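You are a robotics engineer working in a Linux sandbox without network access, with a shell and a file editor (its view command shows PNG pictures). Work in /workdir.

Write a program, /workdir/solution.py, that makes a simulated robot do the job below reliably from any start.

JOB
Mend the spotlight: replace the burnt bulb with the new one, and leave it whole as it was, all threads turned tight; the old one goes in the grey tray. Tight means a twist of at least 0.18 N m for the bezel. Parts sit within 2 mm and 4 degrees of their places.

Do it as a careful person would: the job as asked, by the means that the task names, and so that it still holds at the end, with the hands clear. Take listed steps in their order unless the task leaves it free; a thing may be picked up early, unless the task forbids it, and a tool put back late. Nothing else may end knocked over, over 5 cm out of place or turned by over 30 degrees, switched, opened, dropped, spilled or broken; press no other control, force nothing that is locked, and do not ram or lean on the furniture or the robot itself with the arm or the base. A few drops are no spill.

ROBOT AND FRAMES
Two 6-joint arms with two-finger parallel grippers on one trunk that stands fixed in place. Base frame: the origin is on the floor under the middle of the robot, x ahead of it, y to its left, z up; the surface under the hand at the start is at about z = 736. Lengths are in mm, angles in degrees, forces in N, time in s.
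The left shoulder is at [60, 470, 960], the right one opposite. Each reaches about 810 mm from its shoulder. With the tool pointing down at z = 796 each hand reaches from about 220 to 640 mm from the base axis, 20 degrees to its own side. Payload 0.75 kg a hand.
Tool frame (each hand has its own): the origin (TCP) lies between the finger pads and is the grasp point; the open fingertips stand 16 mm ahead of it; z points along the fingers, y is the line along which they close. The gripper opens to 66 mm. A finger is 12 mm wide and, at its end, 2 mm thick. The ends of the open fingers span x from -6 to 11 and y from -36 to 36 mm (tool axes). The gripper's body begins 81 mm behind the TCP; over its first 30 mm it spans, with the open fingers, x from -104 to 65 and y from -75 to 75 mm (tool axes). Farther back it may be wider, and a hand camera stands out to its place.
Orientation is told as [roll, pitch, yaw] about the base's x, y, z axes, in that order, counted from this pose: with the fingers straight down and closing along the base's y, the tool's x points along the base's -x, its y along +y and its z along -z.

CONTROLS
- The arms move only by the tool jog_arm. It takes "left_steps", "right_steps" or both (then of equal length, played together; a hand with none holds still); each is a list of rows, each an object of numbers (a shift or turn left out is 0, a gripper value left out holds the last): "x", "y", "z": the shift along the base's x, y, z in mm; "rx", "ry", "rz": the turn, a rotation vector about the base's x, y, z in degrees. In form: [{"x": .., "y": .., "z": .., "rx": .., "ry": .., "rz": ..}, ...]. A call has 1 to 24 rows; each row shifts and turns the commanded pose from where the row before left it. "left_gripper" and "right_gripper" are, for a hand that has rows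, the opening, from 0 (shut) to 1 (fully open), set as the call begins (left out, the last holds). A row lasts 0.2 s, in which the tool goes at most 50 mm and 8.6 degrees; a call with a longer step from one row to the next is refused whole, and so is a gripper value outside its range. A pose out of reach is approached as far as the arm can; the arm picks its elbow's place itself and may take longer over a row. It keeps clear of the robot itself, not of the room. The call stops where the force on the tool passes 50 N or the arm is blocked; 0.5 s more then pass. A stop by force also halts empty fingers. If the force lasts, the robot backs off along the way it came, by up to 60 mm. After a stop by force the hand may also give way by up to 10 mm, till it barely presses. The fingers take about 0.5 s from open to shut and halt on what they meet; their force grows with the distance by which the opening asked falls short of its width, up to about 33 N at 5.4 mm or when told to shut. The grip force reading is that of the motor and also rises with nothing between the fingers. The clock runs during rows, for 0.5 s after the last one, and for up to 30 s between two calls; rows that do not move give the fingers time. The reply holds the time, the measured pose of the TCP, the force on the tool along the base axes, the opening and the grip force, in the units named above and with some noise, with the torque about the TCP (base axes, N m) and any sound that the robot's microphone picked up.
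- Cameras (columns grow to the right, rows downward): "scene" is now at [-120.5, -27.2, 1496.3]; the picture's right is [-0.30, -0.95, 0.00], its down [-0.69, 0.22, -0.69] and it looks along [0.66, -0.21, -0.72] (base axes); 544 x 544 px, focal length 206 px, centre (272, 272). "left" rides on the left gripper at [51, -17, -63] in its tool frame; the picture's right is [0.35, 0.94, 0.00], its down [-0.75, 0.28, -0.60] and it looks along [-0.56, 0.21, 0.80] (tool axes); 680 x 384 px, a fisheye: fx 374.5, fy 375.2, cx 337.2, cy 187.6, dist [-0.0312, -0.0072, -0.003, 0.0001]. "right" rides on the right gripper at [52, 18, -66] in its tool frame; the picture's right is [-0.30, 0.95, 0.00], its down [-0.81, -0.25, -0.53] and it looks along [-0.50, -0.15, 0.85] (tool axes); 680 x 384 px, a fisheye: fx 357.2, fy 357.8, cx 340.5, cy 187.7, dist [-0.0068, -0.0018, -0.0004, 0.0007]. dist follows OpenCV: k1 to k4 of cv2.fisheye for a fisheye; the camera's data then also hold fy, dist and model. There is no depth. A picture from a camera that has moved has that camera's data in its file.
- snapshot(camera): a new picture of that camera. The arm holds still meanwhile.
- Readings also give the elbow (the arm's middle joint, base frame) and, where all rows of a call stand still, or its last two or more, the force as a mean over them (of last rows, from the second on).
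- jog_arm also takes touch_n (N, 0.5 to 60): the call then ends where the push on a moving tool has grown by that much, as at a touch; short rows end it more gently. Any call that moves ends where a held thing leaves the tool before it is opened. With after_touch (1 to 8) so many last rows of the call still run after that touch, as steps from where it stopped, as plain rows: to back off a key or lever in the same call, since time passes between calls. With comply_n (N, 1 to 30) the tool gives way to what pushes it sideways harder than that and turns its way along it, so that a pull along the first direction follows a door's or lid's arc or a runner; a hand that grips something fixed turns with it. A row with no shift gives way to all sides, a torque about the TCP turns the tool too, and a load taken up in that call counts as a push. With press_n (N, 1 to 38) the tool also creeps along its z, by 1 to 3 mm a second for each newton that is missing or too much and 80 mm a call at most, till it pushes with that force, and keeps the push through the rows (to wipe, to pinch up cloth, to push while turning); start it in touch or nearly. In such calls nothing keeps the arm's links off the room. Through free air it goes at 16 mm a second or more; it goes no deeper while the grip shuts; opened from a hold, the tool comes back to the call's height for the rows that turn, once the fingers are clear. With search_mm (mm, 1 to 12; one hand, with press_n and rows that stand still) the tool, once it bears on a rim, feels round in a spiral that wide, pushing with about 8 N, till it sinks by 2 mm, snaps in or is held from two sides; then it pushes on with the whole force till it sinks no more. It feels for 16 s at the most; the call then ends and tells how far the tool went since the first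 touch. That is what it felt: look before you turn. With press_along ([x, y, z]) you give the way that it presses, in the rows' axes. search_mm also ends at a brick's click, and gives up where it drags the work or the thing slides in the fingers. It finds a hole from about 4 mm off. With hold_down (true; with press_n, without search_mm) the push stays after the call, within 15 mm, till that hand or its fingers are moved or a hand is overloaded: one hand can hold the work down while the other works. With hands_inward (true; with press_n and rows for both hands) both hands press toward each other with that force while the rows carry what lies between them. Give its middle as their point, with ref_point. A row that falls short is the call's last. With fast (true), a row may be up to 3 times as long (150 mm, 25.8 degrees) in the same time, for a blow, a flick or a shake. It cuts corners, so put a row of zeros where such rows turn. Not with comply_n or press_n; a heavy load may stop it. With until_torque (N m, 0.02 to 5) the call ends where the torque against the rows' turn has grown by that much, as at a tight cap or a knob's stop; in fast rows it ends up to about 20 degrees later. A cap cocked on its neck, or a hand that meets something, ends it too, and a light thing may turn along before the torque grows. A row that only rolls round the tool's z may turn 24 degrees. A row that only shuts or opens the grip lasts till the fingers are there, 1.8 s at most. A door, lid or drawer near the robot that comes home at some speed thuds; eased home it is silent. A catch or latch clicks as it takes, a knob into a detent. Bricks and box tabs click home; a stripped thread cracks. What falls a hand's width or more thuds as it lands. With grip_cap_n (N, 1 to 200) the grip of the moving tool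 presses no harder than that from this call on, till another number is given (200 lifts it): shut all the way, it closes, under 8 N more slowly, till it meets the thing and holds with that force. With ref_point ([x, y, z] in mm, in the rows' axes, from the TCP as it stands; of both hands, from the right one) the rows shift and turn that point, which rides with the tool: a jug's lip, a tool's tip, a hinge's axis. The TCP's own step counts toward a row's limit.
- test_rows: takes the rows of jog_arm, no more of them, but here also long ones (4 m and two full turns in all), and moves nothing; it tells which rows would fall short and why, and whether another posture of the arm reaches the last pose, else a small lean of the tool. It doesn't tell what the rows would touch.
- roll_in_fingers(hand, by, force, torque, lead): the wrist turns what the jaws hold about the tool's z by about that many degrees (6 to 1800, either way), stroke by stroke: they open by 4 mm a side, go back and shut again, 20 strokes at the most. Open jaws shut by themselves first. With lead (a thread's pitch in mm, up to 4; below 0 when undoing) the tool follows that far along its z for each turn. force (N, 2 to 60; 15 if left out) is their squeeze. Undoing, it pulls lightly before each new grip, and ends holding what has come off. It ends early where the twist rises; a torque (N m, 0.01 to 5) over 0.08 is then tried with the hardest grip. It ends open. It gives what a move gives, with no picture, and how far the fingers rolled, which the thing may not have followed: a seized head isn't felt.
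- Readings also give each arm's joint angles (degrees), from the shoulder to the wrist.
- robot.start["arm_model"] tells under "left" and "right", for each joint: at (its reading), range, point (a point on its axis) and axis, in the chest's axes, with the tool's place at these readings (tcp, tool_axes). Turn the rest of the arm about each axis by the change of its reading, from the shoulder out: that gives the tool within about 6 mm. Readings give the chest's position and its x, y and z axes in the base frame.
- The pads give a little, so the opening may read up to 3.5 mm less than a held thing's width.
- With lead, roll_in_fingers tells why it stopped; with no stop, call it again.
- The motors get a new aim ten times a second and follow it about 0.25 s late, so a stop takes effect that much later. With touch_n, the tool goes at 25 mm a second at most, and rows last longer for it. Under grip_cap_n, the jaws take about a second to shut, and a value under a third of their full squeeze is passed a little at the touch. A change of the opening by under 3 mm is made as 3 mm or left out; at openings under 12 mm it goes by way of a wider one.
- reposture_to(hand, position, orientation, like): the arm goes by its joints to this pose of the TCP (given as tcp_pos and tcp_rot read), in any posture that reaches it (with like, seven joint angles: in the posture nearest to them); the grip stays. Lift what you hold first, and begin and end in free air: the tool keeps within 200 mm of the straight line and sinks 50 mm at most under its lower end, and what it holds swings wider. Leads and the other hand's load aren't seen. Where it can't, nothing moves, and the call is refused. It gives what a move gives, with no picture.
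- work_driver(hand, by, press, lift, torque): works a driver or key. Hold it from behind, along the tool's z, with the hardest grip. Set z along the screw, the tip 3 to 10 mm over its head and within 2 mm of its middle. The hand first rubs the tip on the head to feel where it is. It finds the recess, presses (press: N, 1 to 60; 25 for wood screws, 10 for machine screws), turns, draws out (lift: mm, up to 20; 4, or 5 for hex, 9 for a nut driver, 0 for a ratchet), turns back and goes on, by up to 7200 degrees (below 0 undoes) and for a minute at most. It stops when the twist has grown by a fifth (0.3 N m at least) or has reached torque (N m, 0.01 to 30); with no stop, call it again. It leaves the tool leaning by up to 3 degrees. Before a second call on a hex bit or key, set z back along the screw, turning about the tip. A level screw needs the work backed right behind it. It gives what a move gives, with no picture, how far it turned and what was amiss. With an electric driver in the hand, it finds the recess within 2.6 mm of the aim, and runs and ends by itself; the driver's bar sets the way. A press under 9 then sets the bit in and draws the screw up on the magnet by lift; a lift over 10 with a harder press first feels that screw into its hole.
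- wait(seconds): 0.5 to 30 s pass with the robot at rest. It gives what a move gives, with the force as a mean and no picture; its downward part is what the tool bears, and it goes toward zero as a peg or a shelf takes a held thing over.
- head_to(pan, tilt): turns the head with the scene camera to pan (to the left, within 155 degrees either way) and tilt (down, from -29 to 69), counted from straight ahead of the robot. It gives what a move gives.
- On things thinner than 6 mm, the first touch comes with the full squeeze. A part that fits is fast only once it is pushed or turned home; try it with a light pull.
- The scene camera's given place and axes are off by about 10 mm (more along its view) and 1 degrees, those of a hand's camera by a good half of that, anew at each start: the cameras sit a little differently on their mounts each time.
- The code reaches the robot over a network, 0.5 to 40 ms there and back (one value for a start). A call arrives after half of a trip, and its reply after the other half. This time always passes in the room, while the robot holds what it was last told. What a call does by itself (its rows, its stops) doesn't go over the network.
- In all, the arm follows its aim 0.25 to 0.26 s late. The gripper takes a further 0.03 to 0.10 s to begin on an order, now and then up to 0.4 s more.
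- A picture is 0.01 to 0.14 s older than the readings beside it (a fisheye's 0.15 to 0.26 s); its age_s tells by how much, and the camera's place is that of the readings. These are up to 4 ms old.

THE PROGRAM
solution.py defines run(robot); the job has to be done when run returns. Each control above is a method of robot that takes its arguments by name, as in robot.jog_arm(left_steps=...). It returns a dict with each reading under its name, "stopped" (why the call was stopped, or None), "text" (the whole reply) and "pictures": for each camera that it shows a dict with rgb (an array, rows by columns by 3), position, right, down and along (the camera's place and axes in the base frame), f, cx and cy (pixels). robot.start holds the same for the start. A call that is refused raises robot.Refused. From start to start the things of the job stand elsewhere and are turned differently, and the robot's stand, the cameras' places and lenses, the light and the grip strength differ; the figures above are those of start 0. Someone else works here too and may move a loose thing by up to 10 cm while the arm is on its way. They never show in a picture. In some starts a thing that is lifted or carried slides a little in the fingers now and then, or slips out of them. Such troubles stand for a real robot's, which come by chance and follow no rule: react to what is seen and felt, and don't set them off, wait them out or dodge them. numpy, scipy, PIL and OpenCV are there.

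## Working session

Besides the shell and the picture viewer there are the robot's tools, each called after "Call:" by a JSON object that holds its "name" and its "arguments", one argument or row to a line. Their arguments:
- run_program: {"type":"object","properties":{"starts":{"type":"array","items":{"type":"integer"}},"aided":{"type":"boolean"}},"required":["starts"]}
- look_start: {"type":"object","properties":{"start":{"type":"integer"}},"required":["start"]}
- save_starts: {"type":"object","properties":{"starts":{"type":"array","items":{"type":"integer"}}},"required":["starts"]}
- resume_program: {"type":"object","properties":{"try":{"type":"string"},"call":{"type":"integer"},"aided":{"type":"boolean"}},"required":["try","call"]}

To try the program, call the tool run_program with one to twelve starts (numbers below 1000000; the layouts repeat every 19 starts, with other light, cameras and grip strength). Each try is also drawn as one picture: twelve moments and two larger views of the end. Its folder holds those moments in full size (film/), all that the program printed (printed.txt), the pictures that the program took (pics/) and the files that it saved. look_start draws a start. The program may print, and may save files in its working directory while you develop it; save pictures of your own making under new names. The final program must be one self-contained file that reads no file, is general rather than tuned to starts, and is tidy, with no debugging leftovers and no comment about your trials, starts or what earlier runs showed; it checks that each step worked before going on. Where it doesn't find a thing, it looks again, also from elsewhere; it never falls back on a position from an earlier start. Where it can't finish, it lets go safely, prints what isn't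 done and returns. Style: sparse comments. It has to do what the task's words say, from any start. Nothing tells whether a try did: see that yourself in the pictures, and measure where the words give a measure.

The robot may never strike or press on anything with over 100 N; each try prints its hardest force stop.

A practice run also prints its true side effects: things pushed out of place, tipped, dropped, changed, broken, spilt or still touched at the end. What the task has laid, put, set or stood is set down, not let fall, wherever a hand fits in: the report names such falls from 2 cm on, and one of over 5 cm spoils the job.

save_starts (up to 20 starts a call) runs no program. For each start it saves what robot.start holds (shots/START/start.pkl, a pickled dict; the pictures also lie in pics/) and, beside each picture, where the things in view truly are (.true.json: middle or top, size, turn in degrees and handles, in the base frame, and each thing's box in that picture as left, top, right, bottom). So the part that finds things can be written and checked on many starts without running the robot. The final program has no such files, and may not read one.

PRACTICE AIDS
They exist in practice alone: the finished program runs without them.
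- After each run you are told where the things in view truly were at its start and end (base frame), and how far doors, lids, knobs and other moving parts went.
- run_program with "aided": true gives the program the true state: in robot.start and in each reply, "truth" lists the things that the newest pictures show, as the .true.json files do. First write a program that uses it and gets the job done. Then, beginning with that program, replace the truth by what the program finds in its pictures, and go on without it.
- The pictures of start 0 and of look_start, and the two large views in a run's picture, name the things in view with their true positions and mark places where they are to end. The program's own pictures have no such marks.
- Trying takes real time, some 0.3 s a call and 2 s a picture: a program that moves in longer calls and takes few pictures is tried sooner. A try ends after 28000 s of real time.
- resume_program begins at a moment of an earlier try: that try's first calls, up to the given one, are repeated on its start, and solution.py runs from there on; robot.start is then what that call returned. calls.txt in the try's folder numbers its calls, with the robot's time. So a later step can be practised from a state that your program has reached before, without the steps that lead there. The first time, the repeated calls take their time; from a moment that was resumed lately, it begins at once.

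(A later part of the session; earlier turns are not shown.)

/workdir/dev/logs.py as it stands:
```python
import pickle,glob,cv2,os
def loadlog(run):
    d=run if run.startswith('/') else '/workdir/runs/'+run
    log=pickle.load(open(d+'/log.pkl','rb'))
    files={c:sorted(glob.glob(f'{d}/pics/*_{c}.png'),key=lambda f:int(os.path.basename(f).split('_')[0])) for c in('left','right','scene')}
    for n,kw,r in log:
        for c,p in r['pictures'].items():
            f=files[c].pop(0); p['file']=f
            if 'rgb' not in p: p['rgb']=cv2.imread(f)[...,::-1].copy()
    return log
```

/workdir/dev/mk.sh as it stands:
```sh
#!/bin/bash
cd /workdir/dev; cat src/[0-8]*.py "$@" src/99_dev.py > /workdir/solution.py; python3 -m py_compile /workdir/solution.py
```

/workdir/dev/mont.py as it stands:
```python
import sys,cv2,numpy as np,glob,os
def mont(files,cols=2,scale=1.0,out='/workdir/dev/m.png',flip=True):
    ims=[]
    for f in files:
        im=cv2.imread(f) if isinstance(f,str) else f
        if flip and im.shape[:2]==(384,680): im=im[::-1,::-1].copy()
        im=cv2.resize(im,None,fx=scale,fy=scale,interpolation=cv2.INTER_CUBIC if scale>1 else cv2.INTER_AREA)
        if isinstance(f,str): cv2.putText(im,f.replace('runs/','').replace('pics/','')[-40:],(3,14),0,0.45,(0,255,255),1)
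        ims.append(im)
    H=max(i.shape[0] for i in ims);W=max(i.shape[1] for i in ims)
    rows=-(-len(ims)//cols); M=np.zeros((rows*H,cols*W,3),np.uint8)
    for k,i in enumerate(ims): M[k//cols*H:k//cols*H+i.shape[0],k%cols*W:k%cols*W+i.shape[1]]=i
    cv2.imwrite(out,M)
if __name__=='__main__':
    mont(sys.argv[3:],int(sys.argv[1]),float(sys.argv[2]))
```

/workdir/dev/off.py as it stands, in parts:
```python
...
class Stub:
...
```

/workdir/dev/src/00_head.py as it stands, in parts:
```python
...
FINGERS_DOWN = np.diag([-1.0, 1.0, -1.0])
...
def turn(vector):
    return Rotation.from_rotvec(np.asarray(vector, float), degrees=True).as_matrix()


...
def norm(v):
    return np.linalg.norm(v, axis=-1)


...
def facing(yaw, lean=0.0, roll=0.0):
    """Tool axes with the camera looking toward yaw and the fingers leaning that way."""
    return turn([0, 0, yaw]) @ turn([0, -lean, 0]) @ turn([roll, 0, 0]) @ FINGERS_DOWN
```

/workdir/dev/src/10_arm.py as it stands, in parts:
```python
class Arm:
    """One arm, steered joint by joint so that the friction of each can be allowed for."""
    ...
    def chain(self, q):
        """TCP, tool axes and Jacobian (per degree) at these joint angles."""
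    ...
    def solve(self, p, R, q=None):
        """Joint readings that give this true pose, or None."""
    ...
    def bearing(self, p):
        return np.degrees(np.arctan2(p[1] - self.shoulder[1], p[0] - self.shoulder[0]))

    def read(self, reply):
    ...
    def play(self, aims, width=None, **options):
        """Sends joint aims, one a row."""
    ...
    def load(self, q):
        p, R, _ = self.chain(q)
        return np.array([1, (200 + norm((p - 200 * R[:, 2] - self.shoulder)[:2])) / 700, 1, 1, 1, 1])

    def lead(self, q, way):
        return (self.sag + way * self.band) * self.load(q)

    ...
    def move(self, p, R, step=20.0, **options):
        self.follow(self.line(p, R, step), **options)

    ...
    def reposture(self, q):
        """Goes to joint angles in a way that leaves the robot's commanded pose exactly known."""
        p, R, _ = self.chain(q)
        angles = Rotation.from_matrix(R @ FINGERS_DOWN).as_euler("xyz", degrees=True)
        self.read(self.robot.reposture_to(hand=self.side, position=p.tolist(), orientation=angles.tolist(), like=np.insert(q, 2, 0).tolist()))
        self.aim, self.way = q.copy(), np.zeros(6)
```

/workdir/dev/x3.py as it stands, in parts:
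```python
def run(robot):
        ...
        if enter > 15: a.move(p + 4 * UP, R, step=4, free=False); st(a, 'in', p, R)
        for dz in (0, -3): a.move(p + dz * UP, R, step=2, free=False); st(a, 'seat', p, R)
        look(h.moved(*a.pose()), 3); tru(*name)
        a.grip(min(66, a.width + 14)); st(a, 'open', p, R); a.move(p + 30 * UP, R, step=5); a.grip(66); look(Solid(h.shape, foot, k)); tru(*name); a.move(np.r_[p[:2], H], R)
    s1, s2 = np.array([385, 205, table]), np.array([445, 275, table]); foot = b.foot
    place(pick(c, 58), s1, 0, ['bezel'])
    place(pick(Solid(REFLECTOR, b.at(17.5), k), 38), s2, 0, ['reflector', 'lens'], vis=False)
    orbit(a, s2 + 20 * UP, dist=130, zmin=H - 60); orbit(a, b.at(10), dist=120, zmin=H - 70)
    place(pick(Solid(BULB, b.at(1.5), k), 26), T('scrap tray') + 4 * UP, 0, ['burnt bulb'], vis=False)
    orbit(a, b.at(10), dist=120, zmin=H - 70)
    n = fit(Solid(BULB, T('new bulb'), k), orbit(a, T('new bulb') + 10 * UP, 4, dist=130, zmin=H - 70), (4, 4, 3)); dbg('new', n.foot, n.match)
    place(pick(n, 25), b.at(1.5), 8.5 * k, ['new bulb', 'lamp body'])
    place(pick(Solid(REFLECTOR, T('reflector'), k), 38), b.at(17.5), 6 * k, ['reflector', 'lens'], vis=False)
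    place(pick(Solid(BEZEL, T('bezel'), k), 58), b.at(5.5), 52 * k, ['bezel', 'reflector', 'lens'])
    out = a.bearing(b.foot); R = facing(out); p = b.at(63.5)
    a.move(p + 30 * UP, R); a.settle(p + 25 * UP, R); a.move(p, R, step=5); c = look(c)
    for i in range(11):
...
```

```bash
cd /workdir; cat runs/012_start16/printed.txt | sed -n '17,200p' | grep -v "^  File\|^    [~a-z]" | sed 's/ F \[.*lag/ lag/' | cut -c1-170; python3 dev/mont.py 3 0.8 $(ls runs/012_start16/pics/*_left.png | tail -n 32 | sed -n '1p;2p;6p;7p;8p;9p;10p;11p;12p;13p;15p;19p;25p;30p;32p')
```

```text
#36 over [459.7  121.31 858.98] [ 0.01 -0.74 -0.36] [-0.02  0.52 -0.36] w 66.0 0.1 lag [-0.16 -0.33 -0.44 -0.05 -0.35  0.13]
#37 down [461.01 121.04 835.88] [ 1.32 -1.01  1.55] [-0.27 -0.04  0.1 ] w 66.0 0.0 lag [ 0.12 -0.3   0.08 -0.29 -0.42  0.26]
#38 back [459.61 122.03 833.74] [-0.08 -0.02 -0.6 ] [ 0.08 -0.28  0.05] w 66.0 0.1 lag [-0.04 -2.53 -0.3   0.07  0.01 -0.22]
#41 turn [459.42 123.34 835.49] [-0.27  1.29  0.3 ] [ 0.04  0.07 -0.13] w 52.0 33.4 lag [-0.14 -2.38 -0.48  0.09 -0.08  0.43]
#44 back [460.72 121.09 834.34] [ 1.03 -0.96 -0.85] [-0.15 -0.28 -0.04] w 66.0 0.0 lag [-0.02 -0.39 -0.67  0.02  0.26 -0.14]
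#53 turn [458.51 121.71 835.76] [-1.18 -0.34 -0.27] [-0.04 -0.2  -0.28] w 51.2 32.6 lag [-0.14 -2.35 -0.84 -0.13  0.39  0.38]
#56 back [460.72 122.74 837.36] [1.03 0.69 1.32] [-0.03 -0.14  0.23] w 66.0 0.0 lag [-0.13 -0.19 -0.97 -0.16  0.53 -0.25]
#62 turn [459.3  123.16 837.78] [-0.39  1.11  0.89] [ 0.34 -0.01  0.09] w 52.0 32.8 lag [-0.03 -0.05 -1.06  0.07  0.25  0.06]
#65 back [458.9  122.17 836.2 ] [-0.78  0.12 -0.69] [-0.02  0.14  0.06] w 65.8 0.0 lag [-0.2  -0.16 -1.18 -0.03  0.6  -0.17]
#74 turn [459.72 122.86 839.76] [0.03 0.8  2.02] [ 0.08 -0.2  -0.38] w 51.2 32.8 lag [-0.18 -2.23 -0.59  0.16 -0.07  0.42]
#77 back [460.22 121.82 839.08] [ 0.53 -0.24  1.34] [-0.1   0.03 -0.17] w 66.0 0.1 lag [-0.14 -0.17 -1.06 -0.15  0.36  0.  ]
#86 turn [458.81 121.99 838.25] [-0.88 -0.07 -0.34] [ 0.29 -0.2  -0.65] w 52.0 32.8 lag [-0.12 -2.46 -0.55  0.07  0.04  0.69]
#89 back [459.87 121.54 839.2 ] [ 0.18 -0.51  0.61] [0.15 0.18 0.22] w 65.8 0.0 lag [-0.19 -0.26 -0.66 -0.11  0.06 -0.08]
#92 turn [460.01 122.86 840.43] [0.32 0.81 1.  ] [ 0.19 -0.32 -0.48] w 51.2 33.0 lag [ 0.05 -2.33 -0.47  0.07 -0.03  0.64]
#95 back [460.21 121.74 838.58] [ 0.52 -0.31 -0.86] [-0.02 -0.02  0.34] w 66.0 0.0 lag [ 0.1  -0.34 -0.59 -0.1   0.17 -0.3 ]
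#98 turn [458.6  121.87 839.27] [-1.09 -0.18 -1.02] [ 0.24 -0.03 -0.22] w 52.0 33.0 lag [-0.07 -2.6  -0.4   0.12 -0.09  0.27]
#101 at [-0.4   0.19  5.28] 0.76
      true bezel [467.0, 129.0, 817.0] yaw 25.0 tilt 0 [786.0, 847.0]
      true lamp body [467.0, 129.0, 771.0] yaw -80.0 tilt 0 [752.0, 790.0]
#105 look bezel [459.05 122.39 784.03] [-0.24  0.15 -0.04] [ 0. -0.] 0.77
#115 at [461.46 120.48 839.66] [-0.04  0.17 -0.77] [-0.05  0.35  0.02] w 65.8 0.1 lag [-0.16 -0.48 -1.04 -0.14  0.54  0.03]
#117 look bezel [458.99 122.57 783.98] [-0.3   0.33 -0.1 ] [ 0. -0.] 0.7
#119 shut [461.74 120.6  840.33] [ 0.24  0.29 -0.1 ] [ 0.18  0.23 -0.06] w 52.0 32.8 lag [-0.22 -0.47 -0.9   0.18  0.34 -0.1 ]
#120 up [460.43 121.61 841.74] [-1.07  1.3  -2.69] [ 0.3   0.23 -0.06] w 52.0 33.3 lag [ 0.01 -2.6  -0.27  0.02  0.47 -0.08]
#121 up [461.21 120.37 851.45] [-0.29  0.06 -0.99] [0.11 0.27 0.04] w 52.0 32.9 lag [ 0.02 -2.71 -0.81  0.17  0.19 -0.09]
#124 look bezel [460.61 121.18 863.44] [ 0.98 -0.43  0.22] [-1.1   1.28] 0.82
#128 look bezel [386.37 204.19 755.85] [ 1.05 -0.18 -0.05] [-1.36  1.13] 0.84
#129 creep [385.91 204.35 806.2 ] [-0.21  0.44 -0.1 ] [0.26 0.23 0.11] w 52.0 32.6 lag [-0.08 -0.18 -0.11  0.28 -0.31 -0.52]
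#130 creep [386.67 203.24 803.47] [ 0.55 -0.67  0.17] [-0.03 -0.11 -0.19] w 52.0 33.3 lag [-0.1  -0.18 -0.1   0.2  -0.12 -0.22]
#131 creep [386.89 203.47 801.16] [ 0.77 -0.44  0.86] [-0.02 -0.12 -0.14] w 52.0 33.1 lag [-0.07 -0.11 -0.03 -0.01 -0.22  0.09]
#134 creep [386.28 203.92 798.96] [0.16 0.   0.66] [0.14 0.02 0.16] w 52.0 33.3 lag [-0.12 -0.07 -0.06  0.32 -0.33 -0.66]
#135 seat [386.28 203.92 798.95] [0.17 0.01 0.65] [ 0.11 -0.01  0.16] w 52.0 33.5 lag [-0.28 -0.09 -0.    0.44 -0.41 -0.84]
#136 seat [387.12 203.06 798.64] [ 1.   -0.85  0.34] [-0.12 -0.27  0.16] w 52.0 32.6 lag [-0.3   0.25  0.05  0.44 -0.44 -0.85]
#138 look bezel [385.75 204.54 742.52] [-0.52  0.51  0.01] [-0.79  0.52] 0.84
      true bezel [392.0, 211.0, 775.0] yaw 27.0 tilt 1 [744.0, 806.0]
#139 open [386.29 203.88 795.45] [ 0.18 -0.03 -2.85] [0.17 0.07 0.16] w 66.0 0.1 lag [-0.29 -0.2   0.08  0.45 -0.47 -0.84]
#143 look bezel [385.92 204.82 742.19] [ 0.92 -0.18  0.01] [ 0. -0.] 0.82
      true bezel [393.0, 210.0, 774.0] yaw 27.0 tilt 0 [744.0, 805.0]
#148 look reflector [458.62 122.77 795.59] [-1.07  0.72 -0.02] [ 0. -0.] 0.54
#158 at [462.99 120.41 833.28] [1.09 0.28 0.53] [ 0.06 -0.05 -0.01] w 66.0 0.0 lag [ 0.07 -0.25 -1.02  0.08  0.62  0.02]
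#160 look reflector [458.84 123.17 795.59] [-0.85  1.12 -0.03] [ 0. -0.] 0.6
#162 shut [462.22 120.69 833.63] [0.32 0.57 0.88] [ 0.33  0.31 -0.02] w 41.3 32.7 lag [ 0.05 -0.33 -0.75  0.04 -0.04  0.04]
#163 up [461.7  120.89 836.3 ] [-0.2   0.77 -0.45] [-0.14 -0.07  0.06] w 41.3 32.8 lag [ 0.1  -2.49 -0.53  0.09  0.34  0.1 ]
#164 up [461.45 120.78 844.52] [-0.45  0.65 -0.23] [0.03 0.07 0.01] w 41.3 33.1 lag [ 0.09 -2.5  -1.27 -0.06  0.6   0.11]
#167 look reflector [458.7  122.39 882.62] [-1.3   0.91  0.36] [0.75 0.77] 0.46
#171 look reflector [443.81 276.6  754.69] [-1.68  1.56  0.21] [ 0.34 -1.22] 0.54
#172 creep [447.91 274.16 788.52] [ 0.37 -0.31  0.3 ] [-0.07 -0.21  0.24] w 41.3 33.2 lag [ 0.01 -0.07 -0.32  0.37  0.17 -0.73]
#173 creep [445.97 275.09 783.67] [-1.57  0.62 -1.55] [ 0.28  0.35 -0.09] w 41.3 33.4 lag [ 0.01 -0.25 -0.36  0.35 -0.17 -0.43]
#174 creep [447.5  274.45 783.13] [-0.04 -0.02  0.91] [ 0.07 -0.08 -0.04] w 41.3 33.5 lag [ 0.02 -0.03 -0.37  0.02 -0.16 -0.01]
#176 creep [447.71 274.51 780.32] [0.16 0.04 0.1 ] [ 0.09 -0.09  0.04] w 41.3 32.9 lag [ 0.03 -0.09 -0.36  0.09 -0.1  -0.11]
#177 seat [447.   274.89 779.72] [-0.54  0.43 -0.49] [0.18 0.09 0.04] w 41.3 33.7 lag [-0.32 -0.14 -0.39  0.54  0.14 -0.8 ]
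#178 seat [448.12 274.68 779.23] [ 0.58  0.22 -0.99] [-0.08 -0.08 -0.09] w 41.3 32.9 lag [-0.18  0.17 -0.35  0.12 -0.3  -0.2 ]
#180 look reflector [444.74 275.28 740.95] [-0.9   0.11 -0.24] [-0.19  0.89] 0.51
      true reflector [450.0, 283.0, 759.0] yaw -65.0 tilt 0 [744.0, 775.0]
      true lens [450.0, 283.0, 777.0] yaw -65.0 tilt 0 [769.0, 786.0]
#181 open [448.46 274.69 777.41] [ 0.92  0.22 -2.81] [-0.26 -0.14 -0.21] w 55.4 0.1 lag [-0.08 -0.08 -0.41 -0.25  0.14  0.31]
#185 look reflector [444.8  276.06 742.18] [-0.2   1.06 -0.  ] [-0.  0.] 0.42
      true reflector [450.0, 283.0, 759.0] yaw -65.0 tilt 0 [744.0, 775.0]
      true lens [450.0, 283.0, 777.0] yaw -65.0 tilt 0 [769.0, 786.0]
#217 look bulb [458.81 122.86 780.24] [-0.88  0.81  0.01] [-0.  0.] 0.53
#229 at [461.8  119.6  806.03] [-0.1  -0.52  0.18] [ 0.13  0.59 -0.08] w 66.0 0.0 lag [-0.23 -0.17 -0.89 -0.25  0.2   0.05]
#231 look bulb [458.85 123.06 780.23] [-0.84  1.01 -0.  ] [ 0. -0.] 0.61
#233 shut [462.42 120.35 806.18] [0.52 0.22 0.34] [0.37 0.36 0.28] w 21.6 33.3 lag [-0.28 -0.14 -0.92  0.31  0.21 -0.66]
#234 up [462.46 119.11 809.67] [ 0.56 -1.01 -0.18] [-0.04  0.12 -0.06] w 21.6 32.9 lag [-0.01 -2.6  -0.23  0.11 -0.23 -0.34]
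#235 up [461.14 121.15 817.49] [-0.76  1.03 -0.35] [ 0.18  0.07 -0.07] w 21.6 33.1 lag [-0.02 -2.41 -0.57 -0.07  0.2   0.05]
#238 look bulb [457.11 123.31 892.19] [-0.82  1.5   0.15] [-0.22  0.06] 0.69
Traceback (most recent call last):
<run_path>.Trouble: the left arm does not reach

cpu 7
Traceback (most recent call last):
<run_path>.Trouble: the left arm does not reach
```

View /workdir/dev/m.png

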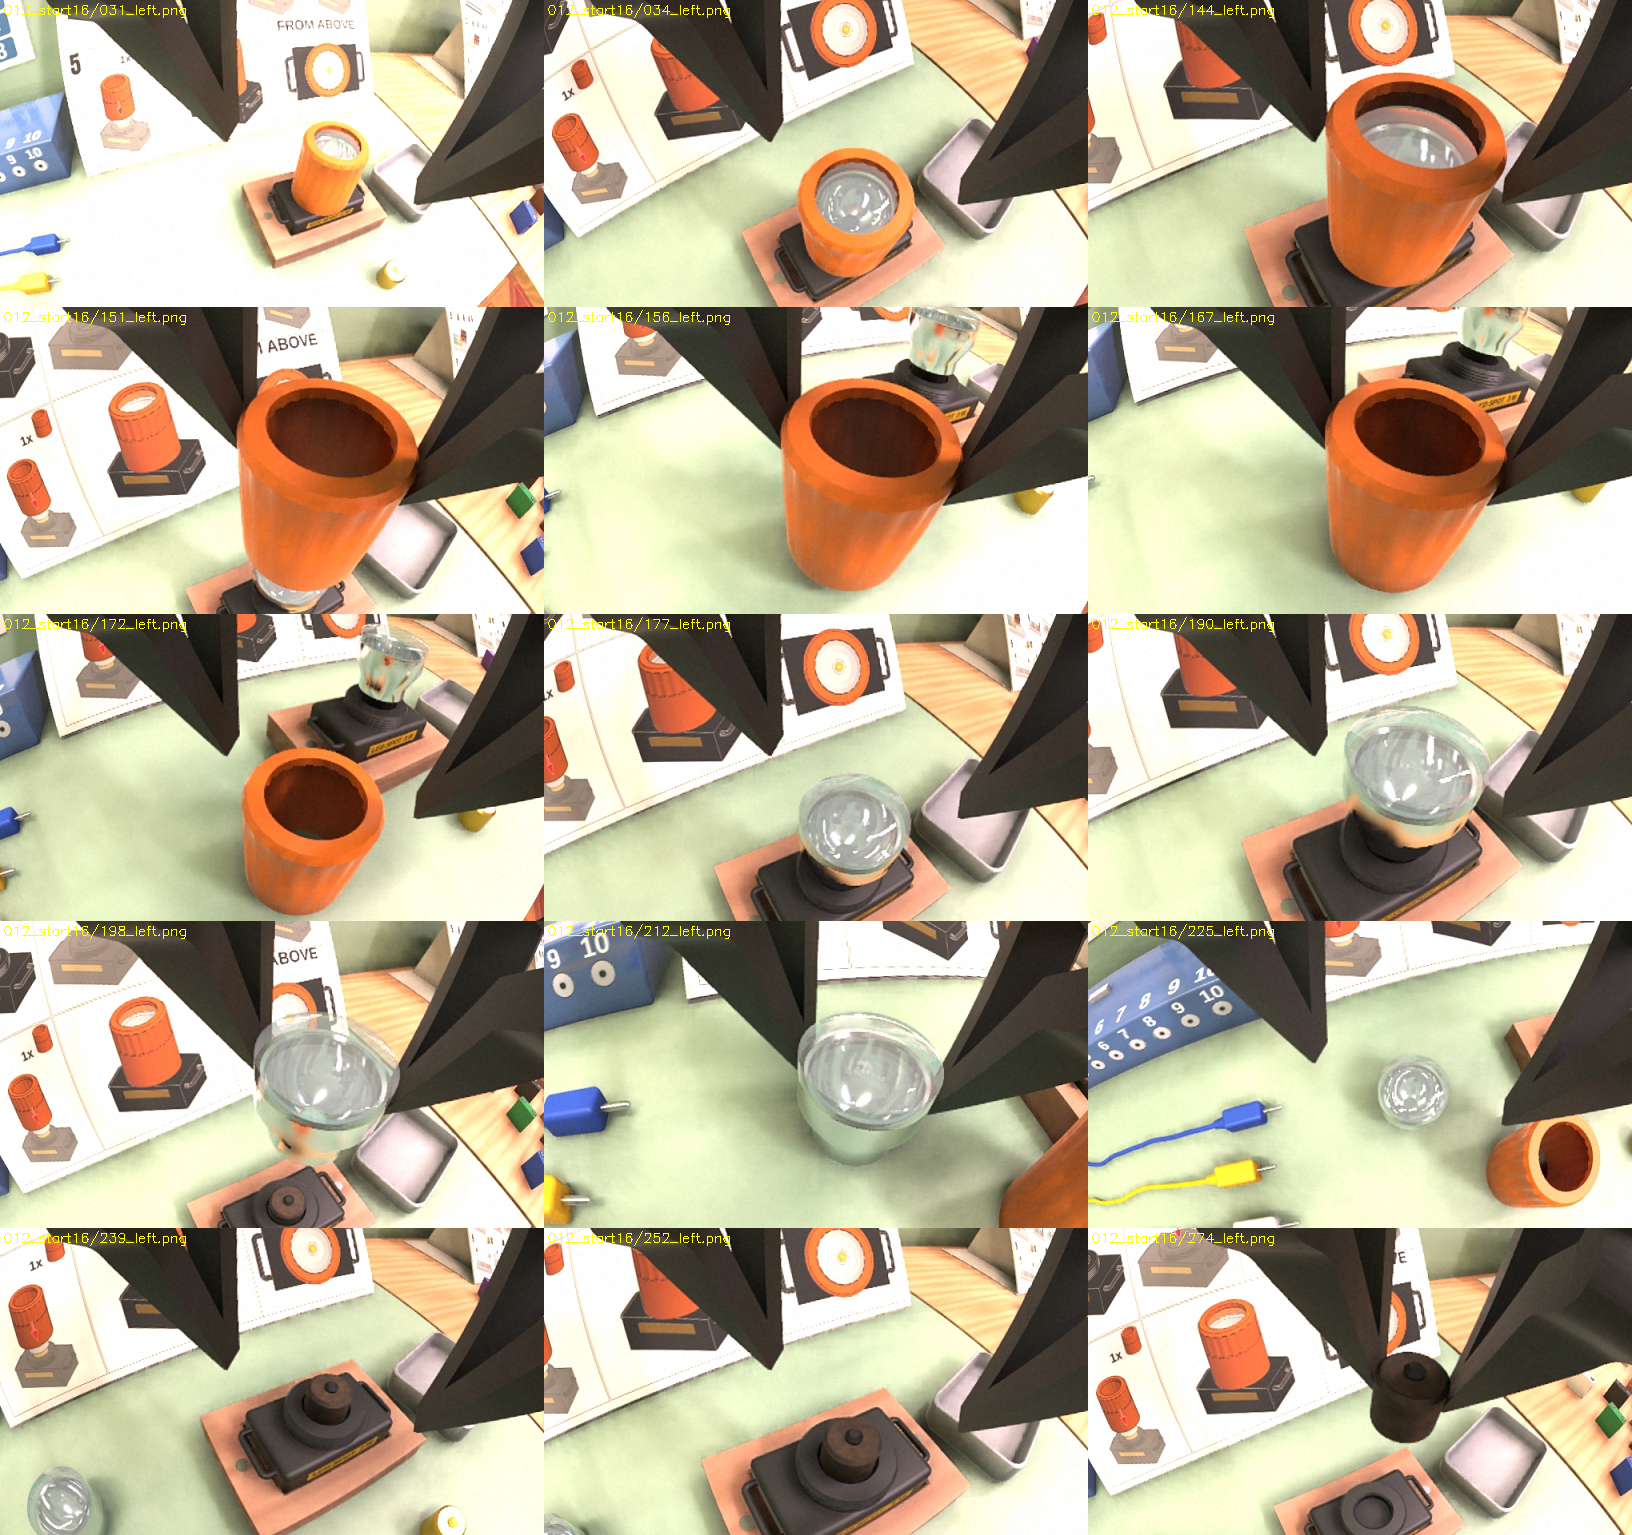

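```bash
cd /workdir/dev; cat > moves.py <<'EOF'
import sys,pickle,numpy as np
log=pickle.load(open(f'/workdir/runs/{sys.argv[1]}/log.pkl','rb')); last={}
h=[kw['camera'] for nm,kw,r in log if nm=='snapshot' and kw['camera']!='scene'][0]
for i,(n,kw,r) in enumerate(log):
    if h+'_tcp_pos' in r: tcp=r[h+'_tcp_pos']; w=r[h+'_width']; t0=r['t']
    for t in r.get('truth') or []:
        if t['name'] in sys.argv[2:]:
            c=np.array(t['centre'])
            if t['name'] not in last or np.linalg.norm(c-last[t['name']][0])>3: print(i,'(prev',last.get(t['name'],(0,0))[1],')',t0,t['name'],c,t['yaw'],t['tilt'],'tcp',tcp,w)
            last[t['name']]=c,i
EOF
python3 moves.py 012_start16 bezel
cat > x4.py <<'EOF'


def run(robot):
    arms = {h: Arm(robot, h) for h in ('left', 'right')}
    for h, sg in (('left', 1), ('right', -1)):
        arms[h].reposture(arms[h].solve(np.array([300, 380. * sg, 1050]), facing(-20 * sg)))
    a = arms['left']; p = np.array([440, 100, 900.]); a.move(p, facing(a.bearing(p), 10)); q0 = a.q.copy()
    rng = np.random.default_rng(0); D = []
    for mode in range(4):
        for i in range(30):
            way = np.where(np.abs(a.q - q0) > 1, -np.sign(a.q - q0), rng.choice([-1, 1], 6))
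            q1 = a.q.copy(); aim = a.q + way * rng.uniform(0.25, 0.6, 6) + a.lead(a.q, way)
            wig = aim - [0, way[1], 0, 0, 0, 0]; mid = a.q + a.lead(a.q, 0.8 * way)
            a.play([[mid, aim, aim], [mid, wig, aim, aim], [mid, aim] + [aim] * 6, list(np.linspace(mid, aim, 6)) + [aim]][mode])
            D.append((mode, way, a.aim - a.q, a.q - q1))
    for mode in range(4):
        W, L, M = (np.array([d[k] for d in D if d[0] == mode]) for k in (1, 2, 3))
        for s in (1, -1):
            m = np.where((W == s) & (M * s > 0.05), L, np.nan); print(mode, s, np.nanmean(m, 0), np.nanstd(m, 0), ((W == s) & (M * s <= 0.05)).sum(0))
EOF
./mk.sh x_common.py x4.py
```

```text
0 (prev 0 ) 0.0 bezel [467. 129. 811.] -80.0 0 tcp [306.9, 176.9, 1071.2] 66.0
121 (prev 120 ) 251.2 bezel [467. 128. 828.] 25.0 2 tcp [468.1, 122.6, 855.8] 52.0
122 (prev 121 ) 254.0 bezel [467. 129. 896.] 25.0 2 tcp [468.8, 123.3, 923.8] 52.0
125 (prev 124 ) 257.5 bezel [392. 211. 895.] 27.0 2 tcp [393.7, 206.3, 922.2] 52.0
126 (prev 125 ) 261.1 bezel [392. 210. 788.] 27.0 2 tcp [392.9, 204.0, 815.8] 52.0
129 (prev 128 ) 263.2 bezel [391. 212. 782.] 27.0 2 tcp [391.4, 205.2, 809.8] 52.0
202 (prev 201 ) 360.4 bezel [358. 247. 774.] 27.0 0 tcp [434.9, 193.4, 853.6] 66.0
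```

Call:
{"name": "run_program", "arguments": {
  "starts": [16],
  "aided": true
}}

```text
start 16: the program ran to its end; ended at 204 s after 123 calls; force stops 0; side effects: none; picture: runs/013_start16/film.png
truly, at the start (base frame, mm): new bulb middle [381.0, 80.0, 756.0], turned -139.0 degrees; reflector middle [467.0, 129.0, 813.0], turned -80.0 degrees; lens middle [467.0, 129.0, 831.0], turned -80.0 degrees; bezel middle [467.0, 129.0, 811.0], turned -80.0 degrees; grey tray top [480.0, -5.0, 748.0], turned -68.0 degrees; terminal block middle [380.0, -157.0, 761.0], turned -103.0 degrees; scrap tray middle [480.0, -5.0, 756.0], turned -68.0 degrees; terminal block middle [451.0, -205.0, 761.0], turned -90.0 degrees; terminal block middle [390.0, -241.0, 761.0], turned -80.0 degrees; terminal block middle [416.0, -284.0, 761.0], turned -90.0 degrees; terminal block middle [523.0, -210.0, 761.0], turned -81.0 degrees; lamp body middle [467.0, 129.0, 771.0], turned -80.0 degrees; terminal block middle [477.0, -274.0, 761.0], turned -80.0 degrees; terminal block middle [376.0, -337.0, 761.0], turned -95.0 degrees; terminal block middle [436.0, -344.0, 761.0], turned -56.0 degrees; black plug middle [296.0, 369.0, 751.0], turned -80.0 degrees
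truly, at the end (base frame, mm): new bulb middle [381.0, 80.0, 756.0], turned -139.0 degrees; reflector middle [467.0, 129.0, 813.0], turned -80.0 degrees; lens middle [467.0, 129.0, 831.0], turned -80.0 degrees; bezel middle [467.0, 129.0, 811.0], turned -80.0 degrees; grey tray top [480.0, -5.0, 748.0], turned -68.0 degrees; lamp body middle [467.0, 129.0, 771.0], turned -80.0 degrees; scrap tray middle [480.0, -5.0, 756.0], turned -68.0 degrees; lamp leaflet middle [678.0, 191.0, 872.0], turned -76.0 degrees; terminal block middle [376.0, -337.0, 761.0], turned -95.0 degrees; terminal block middle [380.0, -157.0, 761.0], turned -103.0 degrees; red plug middle [336.0, 371.0, 751.0], turned -80.0 degrees; white plug middle [374.0, 389.0, 751.0], turned -80.0 degrees; terminal block middle [436.0, -344.0, 761.0], turned -56.0 degrees; blue plug middle [453.0, 398.0, 751.0], turned -80.0 degrees; terminal block middle [416.0, -284.0, 761.0], turned -90.0 degrees; black plug middle [296.0, 369.0, 751.0], turned -80.0 degrees
0 1 [ 0.2  -0.32  0.    0.14  0.05  0.23] [0.04 0.13 0.18 0.13 0.14 0.16] [0 0 0 0 0 1]
0 -1 [-0.15 -2.64 -0.65 -0.13 -0.19 -0.13] [0.06 0.1  0.22 0.1  0.15 0.12] [0 1 0 0 1 0]
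1 1 [ 0.14 -0.22  0.02  0.11  0.11  0.03] [0.07 0.11 0.13 0.09 0.18 0.15] [0 0 0 0 0 0]
1 -1 [-0.17 -2.69 -0.59 -0.03 -0.21 -0.15] [0.04 0.11 0.21 0.13 0.11 0.16] [0 4 0 0 0 0]
2 1 [ 0.12 -0.32 -0.08  0.18  0.15  0.05] [0.05 0.05 0.13 0.14 0.17 0.15] [0 0 0 0 0 0]
2 -1 [-0.25 -2.7  -0.59 -0.12 -0.17 -0.21] [0.06 0.08 0.15 0.13 0.15 0.11] [0 4 0 2 0 0]
3 1 [ 0.14 -0.33 -0.06  0.25  0.08 -0.02] [0.08 0.19 0.25 0.09 0.15 0.13] [0 0 0 0 0 0]
3 -1 [-0.21 -2.72 -0.55 -0.02 -0.19 -0.29] [0.05 0.09 0.13 0.16 0.23 0.15] [0 5 0 0 2 0]
cpu 1
```

```bash
cd /workdir/dev; cat > t3.py <<'EOF'
from off import *
log=pickle.load(open('/workdir/runs/013_start16/log.pkl','rb')); st=pickle.load(open('/workdir/shots/16/start.pkl','rb'))
a=Arm(Stub(st),'left'); kw=log[1][1]; p=np.array(kw['position']); R=Rotation.from_euler('xyz',kw['orientation'],degrees=True).as_matrix()@FINGERS_DOWN
a.read(log[1][2]); D=[]
for n,kw,r in log[3:]:
    for s in kw['left_steps']: p=p+[s['x'],s['y'],s['z']]; R=turn([s['rx'],s['ry'],s['rz']])@R
    q0=a.q.copy(); a.read(r); aim=a.solve(p,R); D.append((np.sign(a.q-q0),aim-a.q,aim,a.q,a.q-q0))
W,L,A,Q,M=(np.array(x)[1:] for x in zip(*D))
E=L.copy()
for j in range(6):
    for s in(1,-1): m=W[:,j]==s; E[m,j]-=np.median(L[m,j])
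J=a.chain(a.q)[2]; C=E@J.T
print(np.corrcoef(E.T)); print(C.std(0)); print(np.corrcoef(C.T))
for lag in (1,2,3,6): print(lag,[round(np.corrcoef(E[lag:,j],E[:-lag,j])[0,1],2) for j in range(6)])
print('vs q',[round(np.corrcoef(E[:,j],Q[:,j])[0,1],2) for j in range(6)])
for i in range(60,90): print(W[i].astype(int),E[i],Q[i])
EOF
python3 t3.py
```

```text
[[ 1.   -0.07 -0.08 -0.54 -0.02  0.57]
 [-0.07  1.   -0.46  0.11  0.32 -0.04]
 [-0.08 -0.46  1.   -0.   -0.72 -0.1 ]
 [-0.54  0.11 -0.    1.   -0.07 -0.55]
 [-0.02  0.32 -0.72 -0.07  1.    0.02]
 [ 0.57 -0.04 -0.1  -0.55  0.02  1.  ]]
[0.59 0.68 3.92 0.32 0.35 0.13]
[[ 1.   -0.35  0.58 -0.55 -0.63  0.11]
 [-0.35  1.   -0.49  0.6   0.5  -0.06]
 [ 0.58 -0.49  1.   -0.91 -0.94  0.  ]
 [-0.55  0.6  -0.91  1.    0.86 -0.03]
 [-0.63  0.5  -0.94  0.86  1.   -0.  ]
 [ 0.11 -0.06  0.   -0.03 -0.    1.  ]]
1 [np.float64(0.39), np.float64(0.19), np.float64(0.11), np.float64(0.14), np.float64(0.11), np.float64(0.27)]
2 [np.float64(0.38), np.float64(0.24), np.float64(0.05), np.float64(0.16), np.float64(-0.1), np.float64(0.35)]
3 [np.float64(0.32), np.float64(-0.03), np.float64(0.09), np.float64(0.04), np.float64(0.02), np.float64(0.3)]
6 [np.float64(0.31), np.float64(-0.08), np.float64(-0.01), np.float64(0.08), np.float64(0.01), np.float64(0.19)]
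vs q [np.float64(-0.02), np.float64(-0.09), np.float64(-0.31), np.float64(-0.27), np.float64(-0.25), np.float64(-0.55)]
[-1  1 -1 -1 -1  1] [-0.07 -0.01 -0.03  0.14 -0.09  0.  ] [44.4  33.55 74.26 -1.18 63.8   0.59]
[ 1 -1  1 -1  1 -1] [-0.05 -0.04  0.12  0.1   0.07  0.1 ] [44.77 33.49 74.89 -1.6  64.39  0.11]
[ 1 -1  1  1 -1  1] [ 0.    0.01 -0.08  0.15  0.11  0.06] [45.3  33.4  75.54 -1.48 64.08  0.6 ]
[-1 -1 -1  1 -1 -1] [-0.06 -0.07 -0.08  0.18 -0.09  0.02] [45.07 33.3  75.19 -1.3  63.92  0.2 ]
[-1 -1  1  1 -1 -1] [-0.01  0.01 -0.08 -0.14  0.16  0.07] [44.72 33.04 76.03 -0.9  63.39 -0.41]
[-1 -1  1  1  1 -1] [-0.02  0.01  0.03 -0.02  0.1  -0.16] [44.56 32.91 76.85 -0.48 63.97 -0.68]
[-1  1 -1 -1 -1  1] [ 0.05  0.08 -0.24 -0.13  0.21  0.19] [44.25 33.64 76.64 -0.59 63.34 -0.27]
[-1 -1 -1  1 -1  1] [-0.03 -0.04  0.09 -0.11 -0.24  0.03] [44.08 33.44 76.18 -0.18 63.26  0.21]
[ 1 -1 -1  1  1  1] [ 0.05 -0.14  0.14 -0.6  -0.03  0.27] [44.38 33.32 75.59 -0.13 63.9   0.54]
[ 1 -1 -1 -1 -1  1] [-0.03 -0.03  0.05 -0.08 -0.07 -0.03] [44.88 33.29 74.94 -0.4  63.49  1.2 ]
[-1 -1  1  1 -1 -1] [-0.12 -0.04  0.03  0.08  0.16 -0.08] [44.78 33.23 75.7  -0.07 63.    0.93]
[-1 -1  1 -1  1 -1] [-0.12  0.13 -0.15  0.12  0.33 -0.21] [44.47 32.94 76.67 -0.63 63.3   0.8 ]
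[ 1 -1 -1 -1  1 -1] [-0.06  0.03 -0.15 -0.15  0.25 -0.01] [44.91 32.62 76.41 -1.01 63.71  0.5 ]
[-1 -1 -1 -1  1 -1] [ 0.    0.03 -0.02 -0.18  0.07  0.09] [44.42 32.56 75.79 -1.22 64.04  0.01]
[-1 -1 -1  1  1 -1] [-0.17 -0.05  0.06  0.15 -0.19 -0.09] [44.29 32.28 75.21 -0.81 64.6  -0.2 ]
[-1 -1 -1  1 -1 -1] [ 0.01 -0.01 -0.16 -0.19 -0.    0.04] [43.92 32.   74.88 -0.3  64.18 -0.69]
[ 1 -1  1 -1 -1  1] [-0.09  0.04 -0.02  0.04  0.12 -0.25] [44.53 31.65 75.61 -0.62 63.81  0.08]
[-1  1  1  1 -1 -1] [-0.06  0.02 -0.21  0.07  0.16 -0.09] [44.17 32.27 76.69 -0.31 63.2  -0.11]
[ 1  1 -1 -1 -1 -1] [ 0.01  0.01 -0.04 -0.12  0.03  0.11] [44.45 33.08 76.29 -0.62 62.79 -0.8 ]
[-1 -1  1  1  1  1] [-0.07  0.18 -0.3   0.04  0.24 -0.26] [44.03 32.65 77.43 -0.11 63.19 -0.13]
[-1 -1 -1  1  1 -1] [-0.06 -0.01  0.24 -0.17 -0.18  0.01] [43.8  32.61 76.56  0.6  63.77 -0.6 ]
[ 1 -1 -1  1 -1 -1] [-0.06  0.17  0.23 -0.24  0.16 -0.05] [44.34 32.24 75.62  1.21 63.1  -0.98]
[ 1 -1 -1 -1  1  1] [-0.05  0.04 -0.11 -0.2   0.2   0.16] [44.8  31.97 75.3   1.16 63.6  -0.48]
[-1 -1 -1 -1  1 -1] [-0.04 -0.02  0.1  -0.16 -0.06  0.07] [44.6  31.72 74.57  0.8  64.07 -1.09]
[ 1 -1 -1 -1 -1  1] [-0.04 -0.02  0.3  -0.06 -0.08 -0.12] [45.16 31.63 73.86  0.29 63.66 -0.5 ]
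[-1  1  1 -1  1  1] [-0.1  -0.11  0.1   0.12 -0.04 -0.08] [44.84 32.3  74.38 -0.27 64.18  0.2 ]
[-1  1  1 -1 -1  1] [-0.05  0.02 -0.21  0.05  0.33 -0.14] [44.73 32.81 75.18 -0.68 63.68  1.04]
[ 1 -1 -1 -1  1 -1] [-0.15 -0.09  0.2   0.17 -0.12 -0.06] [45.42 32.77 74.46 -1.18 64.5   0.69]
[-1 -1  1  1 -1  1] [-0.13 -0.07  0.12  0.15 -0.11 -0.11] [45.27 32.76 75.01 -0.94 64.09  1.47]
[-1  1 -1 -1  1 -1] [ 0.03 -0.02 -0.06 -0.27  0.26  0.25] [44.83 33.3  74.58 -1.01 64.38  0.71]
```

```bash
cd /workdir/dev; python3 - <<'EOF'
s=open('x3.py').read()
s=s.replace("0, ['burnt bulb'], vis=False)","0, ['burnt bulb'], lean=25, vis=False)")
open('x3.py','w').write(s)
EOF
./mk.sh x_common.py x3.py
```

```text
(no output)
```

Call:
{"name": "run_program", "arguments": {
  "starts": [16],
  "aided": true
}}

```text
start 16: the program ran to its end; ended at 790 s after 497 calls; force stops 0; side effects: none; picture: runs/014_start16/film.png
truly, at the start (base frame, mm): new bulb middle [381.0, 80.0, 756.0], turned -139.0 degrees; reflector middle [467.0, 129.0, 813.0], turned -80.0 degrees; lens middle [467.0, 129.0, 831.0], turned -80.0 degrees; bezel middle [467.0, 129.0, 811.0], turned -80.0 degrees; grey tray top [480.0, -5.0, 748.0], turned -68.0 degrees; terminal block middle [380.0, -157.0, 761.0], turned -103.0 degrees; scrap tray middle [480.0, -5.0, 756.0], turned -68.0 degrees; terminal block middle [451.0, -205.0, 761.0], turned -90.0 degrees; terminal block middle [390.0, -241.0, 761.0], turned -80.0 degrees; terminal block middle [416.0, -284.0, 761.0], turned -90.0 degrees; terminal block middle [523.0, -210.0, 761.0], turned -81.0 degrees; lamp body middle [467.0, 129.0, 771.0], turned -80.0 degrees; terminal block middle [477.0, -274.0, 761.0], turned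 -80.0 degrees; terminal block middle [376.0, -337.0, 761.0], turned -95.0 degrees; terminal block middle [436.0, -344.0, 761.0], turned -56.0 degrees; black plug middle [296.0, 369.0, 751.0], turned -80.0 degrees
truly, at the end (base frame, mm): reflector middle [468.0, 127.0, 813.0], turned -82.0 degrees; lens middle [467.0, 127.0, 831.0], turned -83.0 degrees; bezel middle [468.0, 128.0, 813.0], turned -5.0 degrees; burnt bulb middle [484.0, -7.0, 760.0], turned -90.0 degrees; grey tray top [480.0, -5.0, 748.0], turned -68.0 degrees; lamp body middle [468.0, 128.0, 771.0], turned -80.0 degrees; scrap tray middle [480.0, -5.0, 756.0], turned -68.0 degrees; lamp leaflet middle [678.0, 191.0, 872.0], turned -76.0 degrees; terminal block middle [376.0, -337.0, 761.0], turned -95.0 degrees; blue plug middle [453.0, 398.0, 751.0], turned -80.0 degrees; terminal block middle [436.0, -344.0, 761.0], turned -56.0 degrees; red plug middle [336.0, 371.0, 751.0], turned -80.0 degrees; terminal block middle [416.0, -284.0, 761.0], turned -90.0 degrees; white plug middle [374.0, 389.0, 751.0], turned -80.0 degrees; yellow plug middle [412.0, 403.0, 751.0], turned -80.0 degrees; terminal block middle [390.0, -241.0, 761.0], turned -80.0 degrees
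rue bezel [467.0, 129.0, 814.0] yaw -123.0 tilt 0 [784.0, 845.0]
      true lens [467.0, 129.0, 831.0] yaw -83.0 tilt 0 [823.0, 840.0]
      true reflector [467.0, 129.0, 813.0] yaw -82.0 tilt 0 [798.0, 829.0]
#472 turn [458.88 121.74 833.14] [-0.84 -0.37 -2.  ] [-0.69  0.34  0.31] w 51.2 32.5 F [-17.5  14.2   5.7] T [0.25 0.48 0.13] lag [ 0.15  0.26 -1.   -0.66 -0.8   0.08]
#473 open [460.7  120.96 833.06]   w 66.0 0.1 F [-12.2   8.8   2.4] T [0.24 0.4  0.08] lag [ 0.16  0.27 -1.04 -0.5  -0.21  0.45]
#476 look bezel [459.53 122.13 778.61] [ 0.45 -0.11 -0.82] [ 0.62 -0.15] 0.84
      true bezel [468.0, 128.0, 813.0] yaw 67.0 tilt 0 [783.0, 844.0]
      true lens [467.0, 128.0, 831.0] yaw -83.0 tilt 0 [823.0, 840.0]
      true reflector [467.0, 128.0, 813.0] yaw -82.0 tilt 0 [798.0, 829.0]
  [479 jog_arm] ['stopped in row 15 (left hand): the torque grew by the amount asked; the commanded pose is now the measured one']
#479 the left arm was stopped: stopped in row 15 (left hand): the torque grew by the amount asked; the commanded pose is now the measured one
#479 turn [459.77 121.88 834.22] [-0.36 -0.1  -0.1 ] [ -0.12  -0.13 109.61] w 52.0 32.6 F [-6.9  5.7  0.4] T [-0.48 -0.45 -0.07] lag [0. 0. 0. 0. 0. 0.]
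#480 open [459.67 121.87 834.22]   w 66.0 0.0 F [-3.1  3.8 -1.8] T [-0.14 -0.28 -0.05] lag [ 0.01  0.01 -0.01 -0.05 -0.01 -0.09]
#483 look bezel [459.74 122.16 778.36] [ 0.21  0.03 -0.26] [ 0.69 -0.12] 0.83
      true bezel [468.0, 128.0, 813.0] yaw 7.0 tilt 0 [782.0, 843.0]
      true lens [467.0, 128.0, 831.0] yaw -83.0 tilt 0 [823.0, 840.0]
      true reflector [467.0, 128.0, 813.0] yaw -82.0 tilt 0 [798.0, 829.0]
  [492 jog_arm] ['stopped in row 5 (left hand): the torque grew by the amount asked; the commanded pose is now the measured one']
#492 the left arm was stopped: stopped in row 5 (left hand): the torque grew by the amount asked; the commanded pose is now the measured one
#492 turn [459.94 121.96 831.98] [-0.47 -0.09 -2.08] [  0.44  -0.   158.  ] w 51.2 33.3 F [-2.6  3.3  0.1] T [-0.15 -0.12 -0.06] lag [0. 0. 0. 0. 0. 0.]
#493 open [459.94 122.05 831.98]   w 66.0 0.1 F [-3.5  2.3 -1.3] T [-0.15 -0.25 -0.07] lag [ 0.01  0.   -0.01 -0.01 -0.01 -0.34]
#496 look bezel [459.41 122.19 778.41] [-0.33  0.03  0.06] [ 0.75 -0.12] 0.82
      true bezel [468.0, 128.0, 813.0] yaw -5.0 tilt 0 [782.0, 843.0]
      true lens [467.0, 127.0, 831.0] yaw -83.0 tilt 0 [823.0, 840.0]
      true reflector [468.0, 127.0, 813.0] yaw -82.0 tilt 0 [798.0, 829.0]
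cpu 10
```

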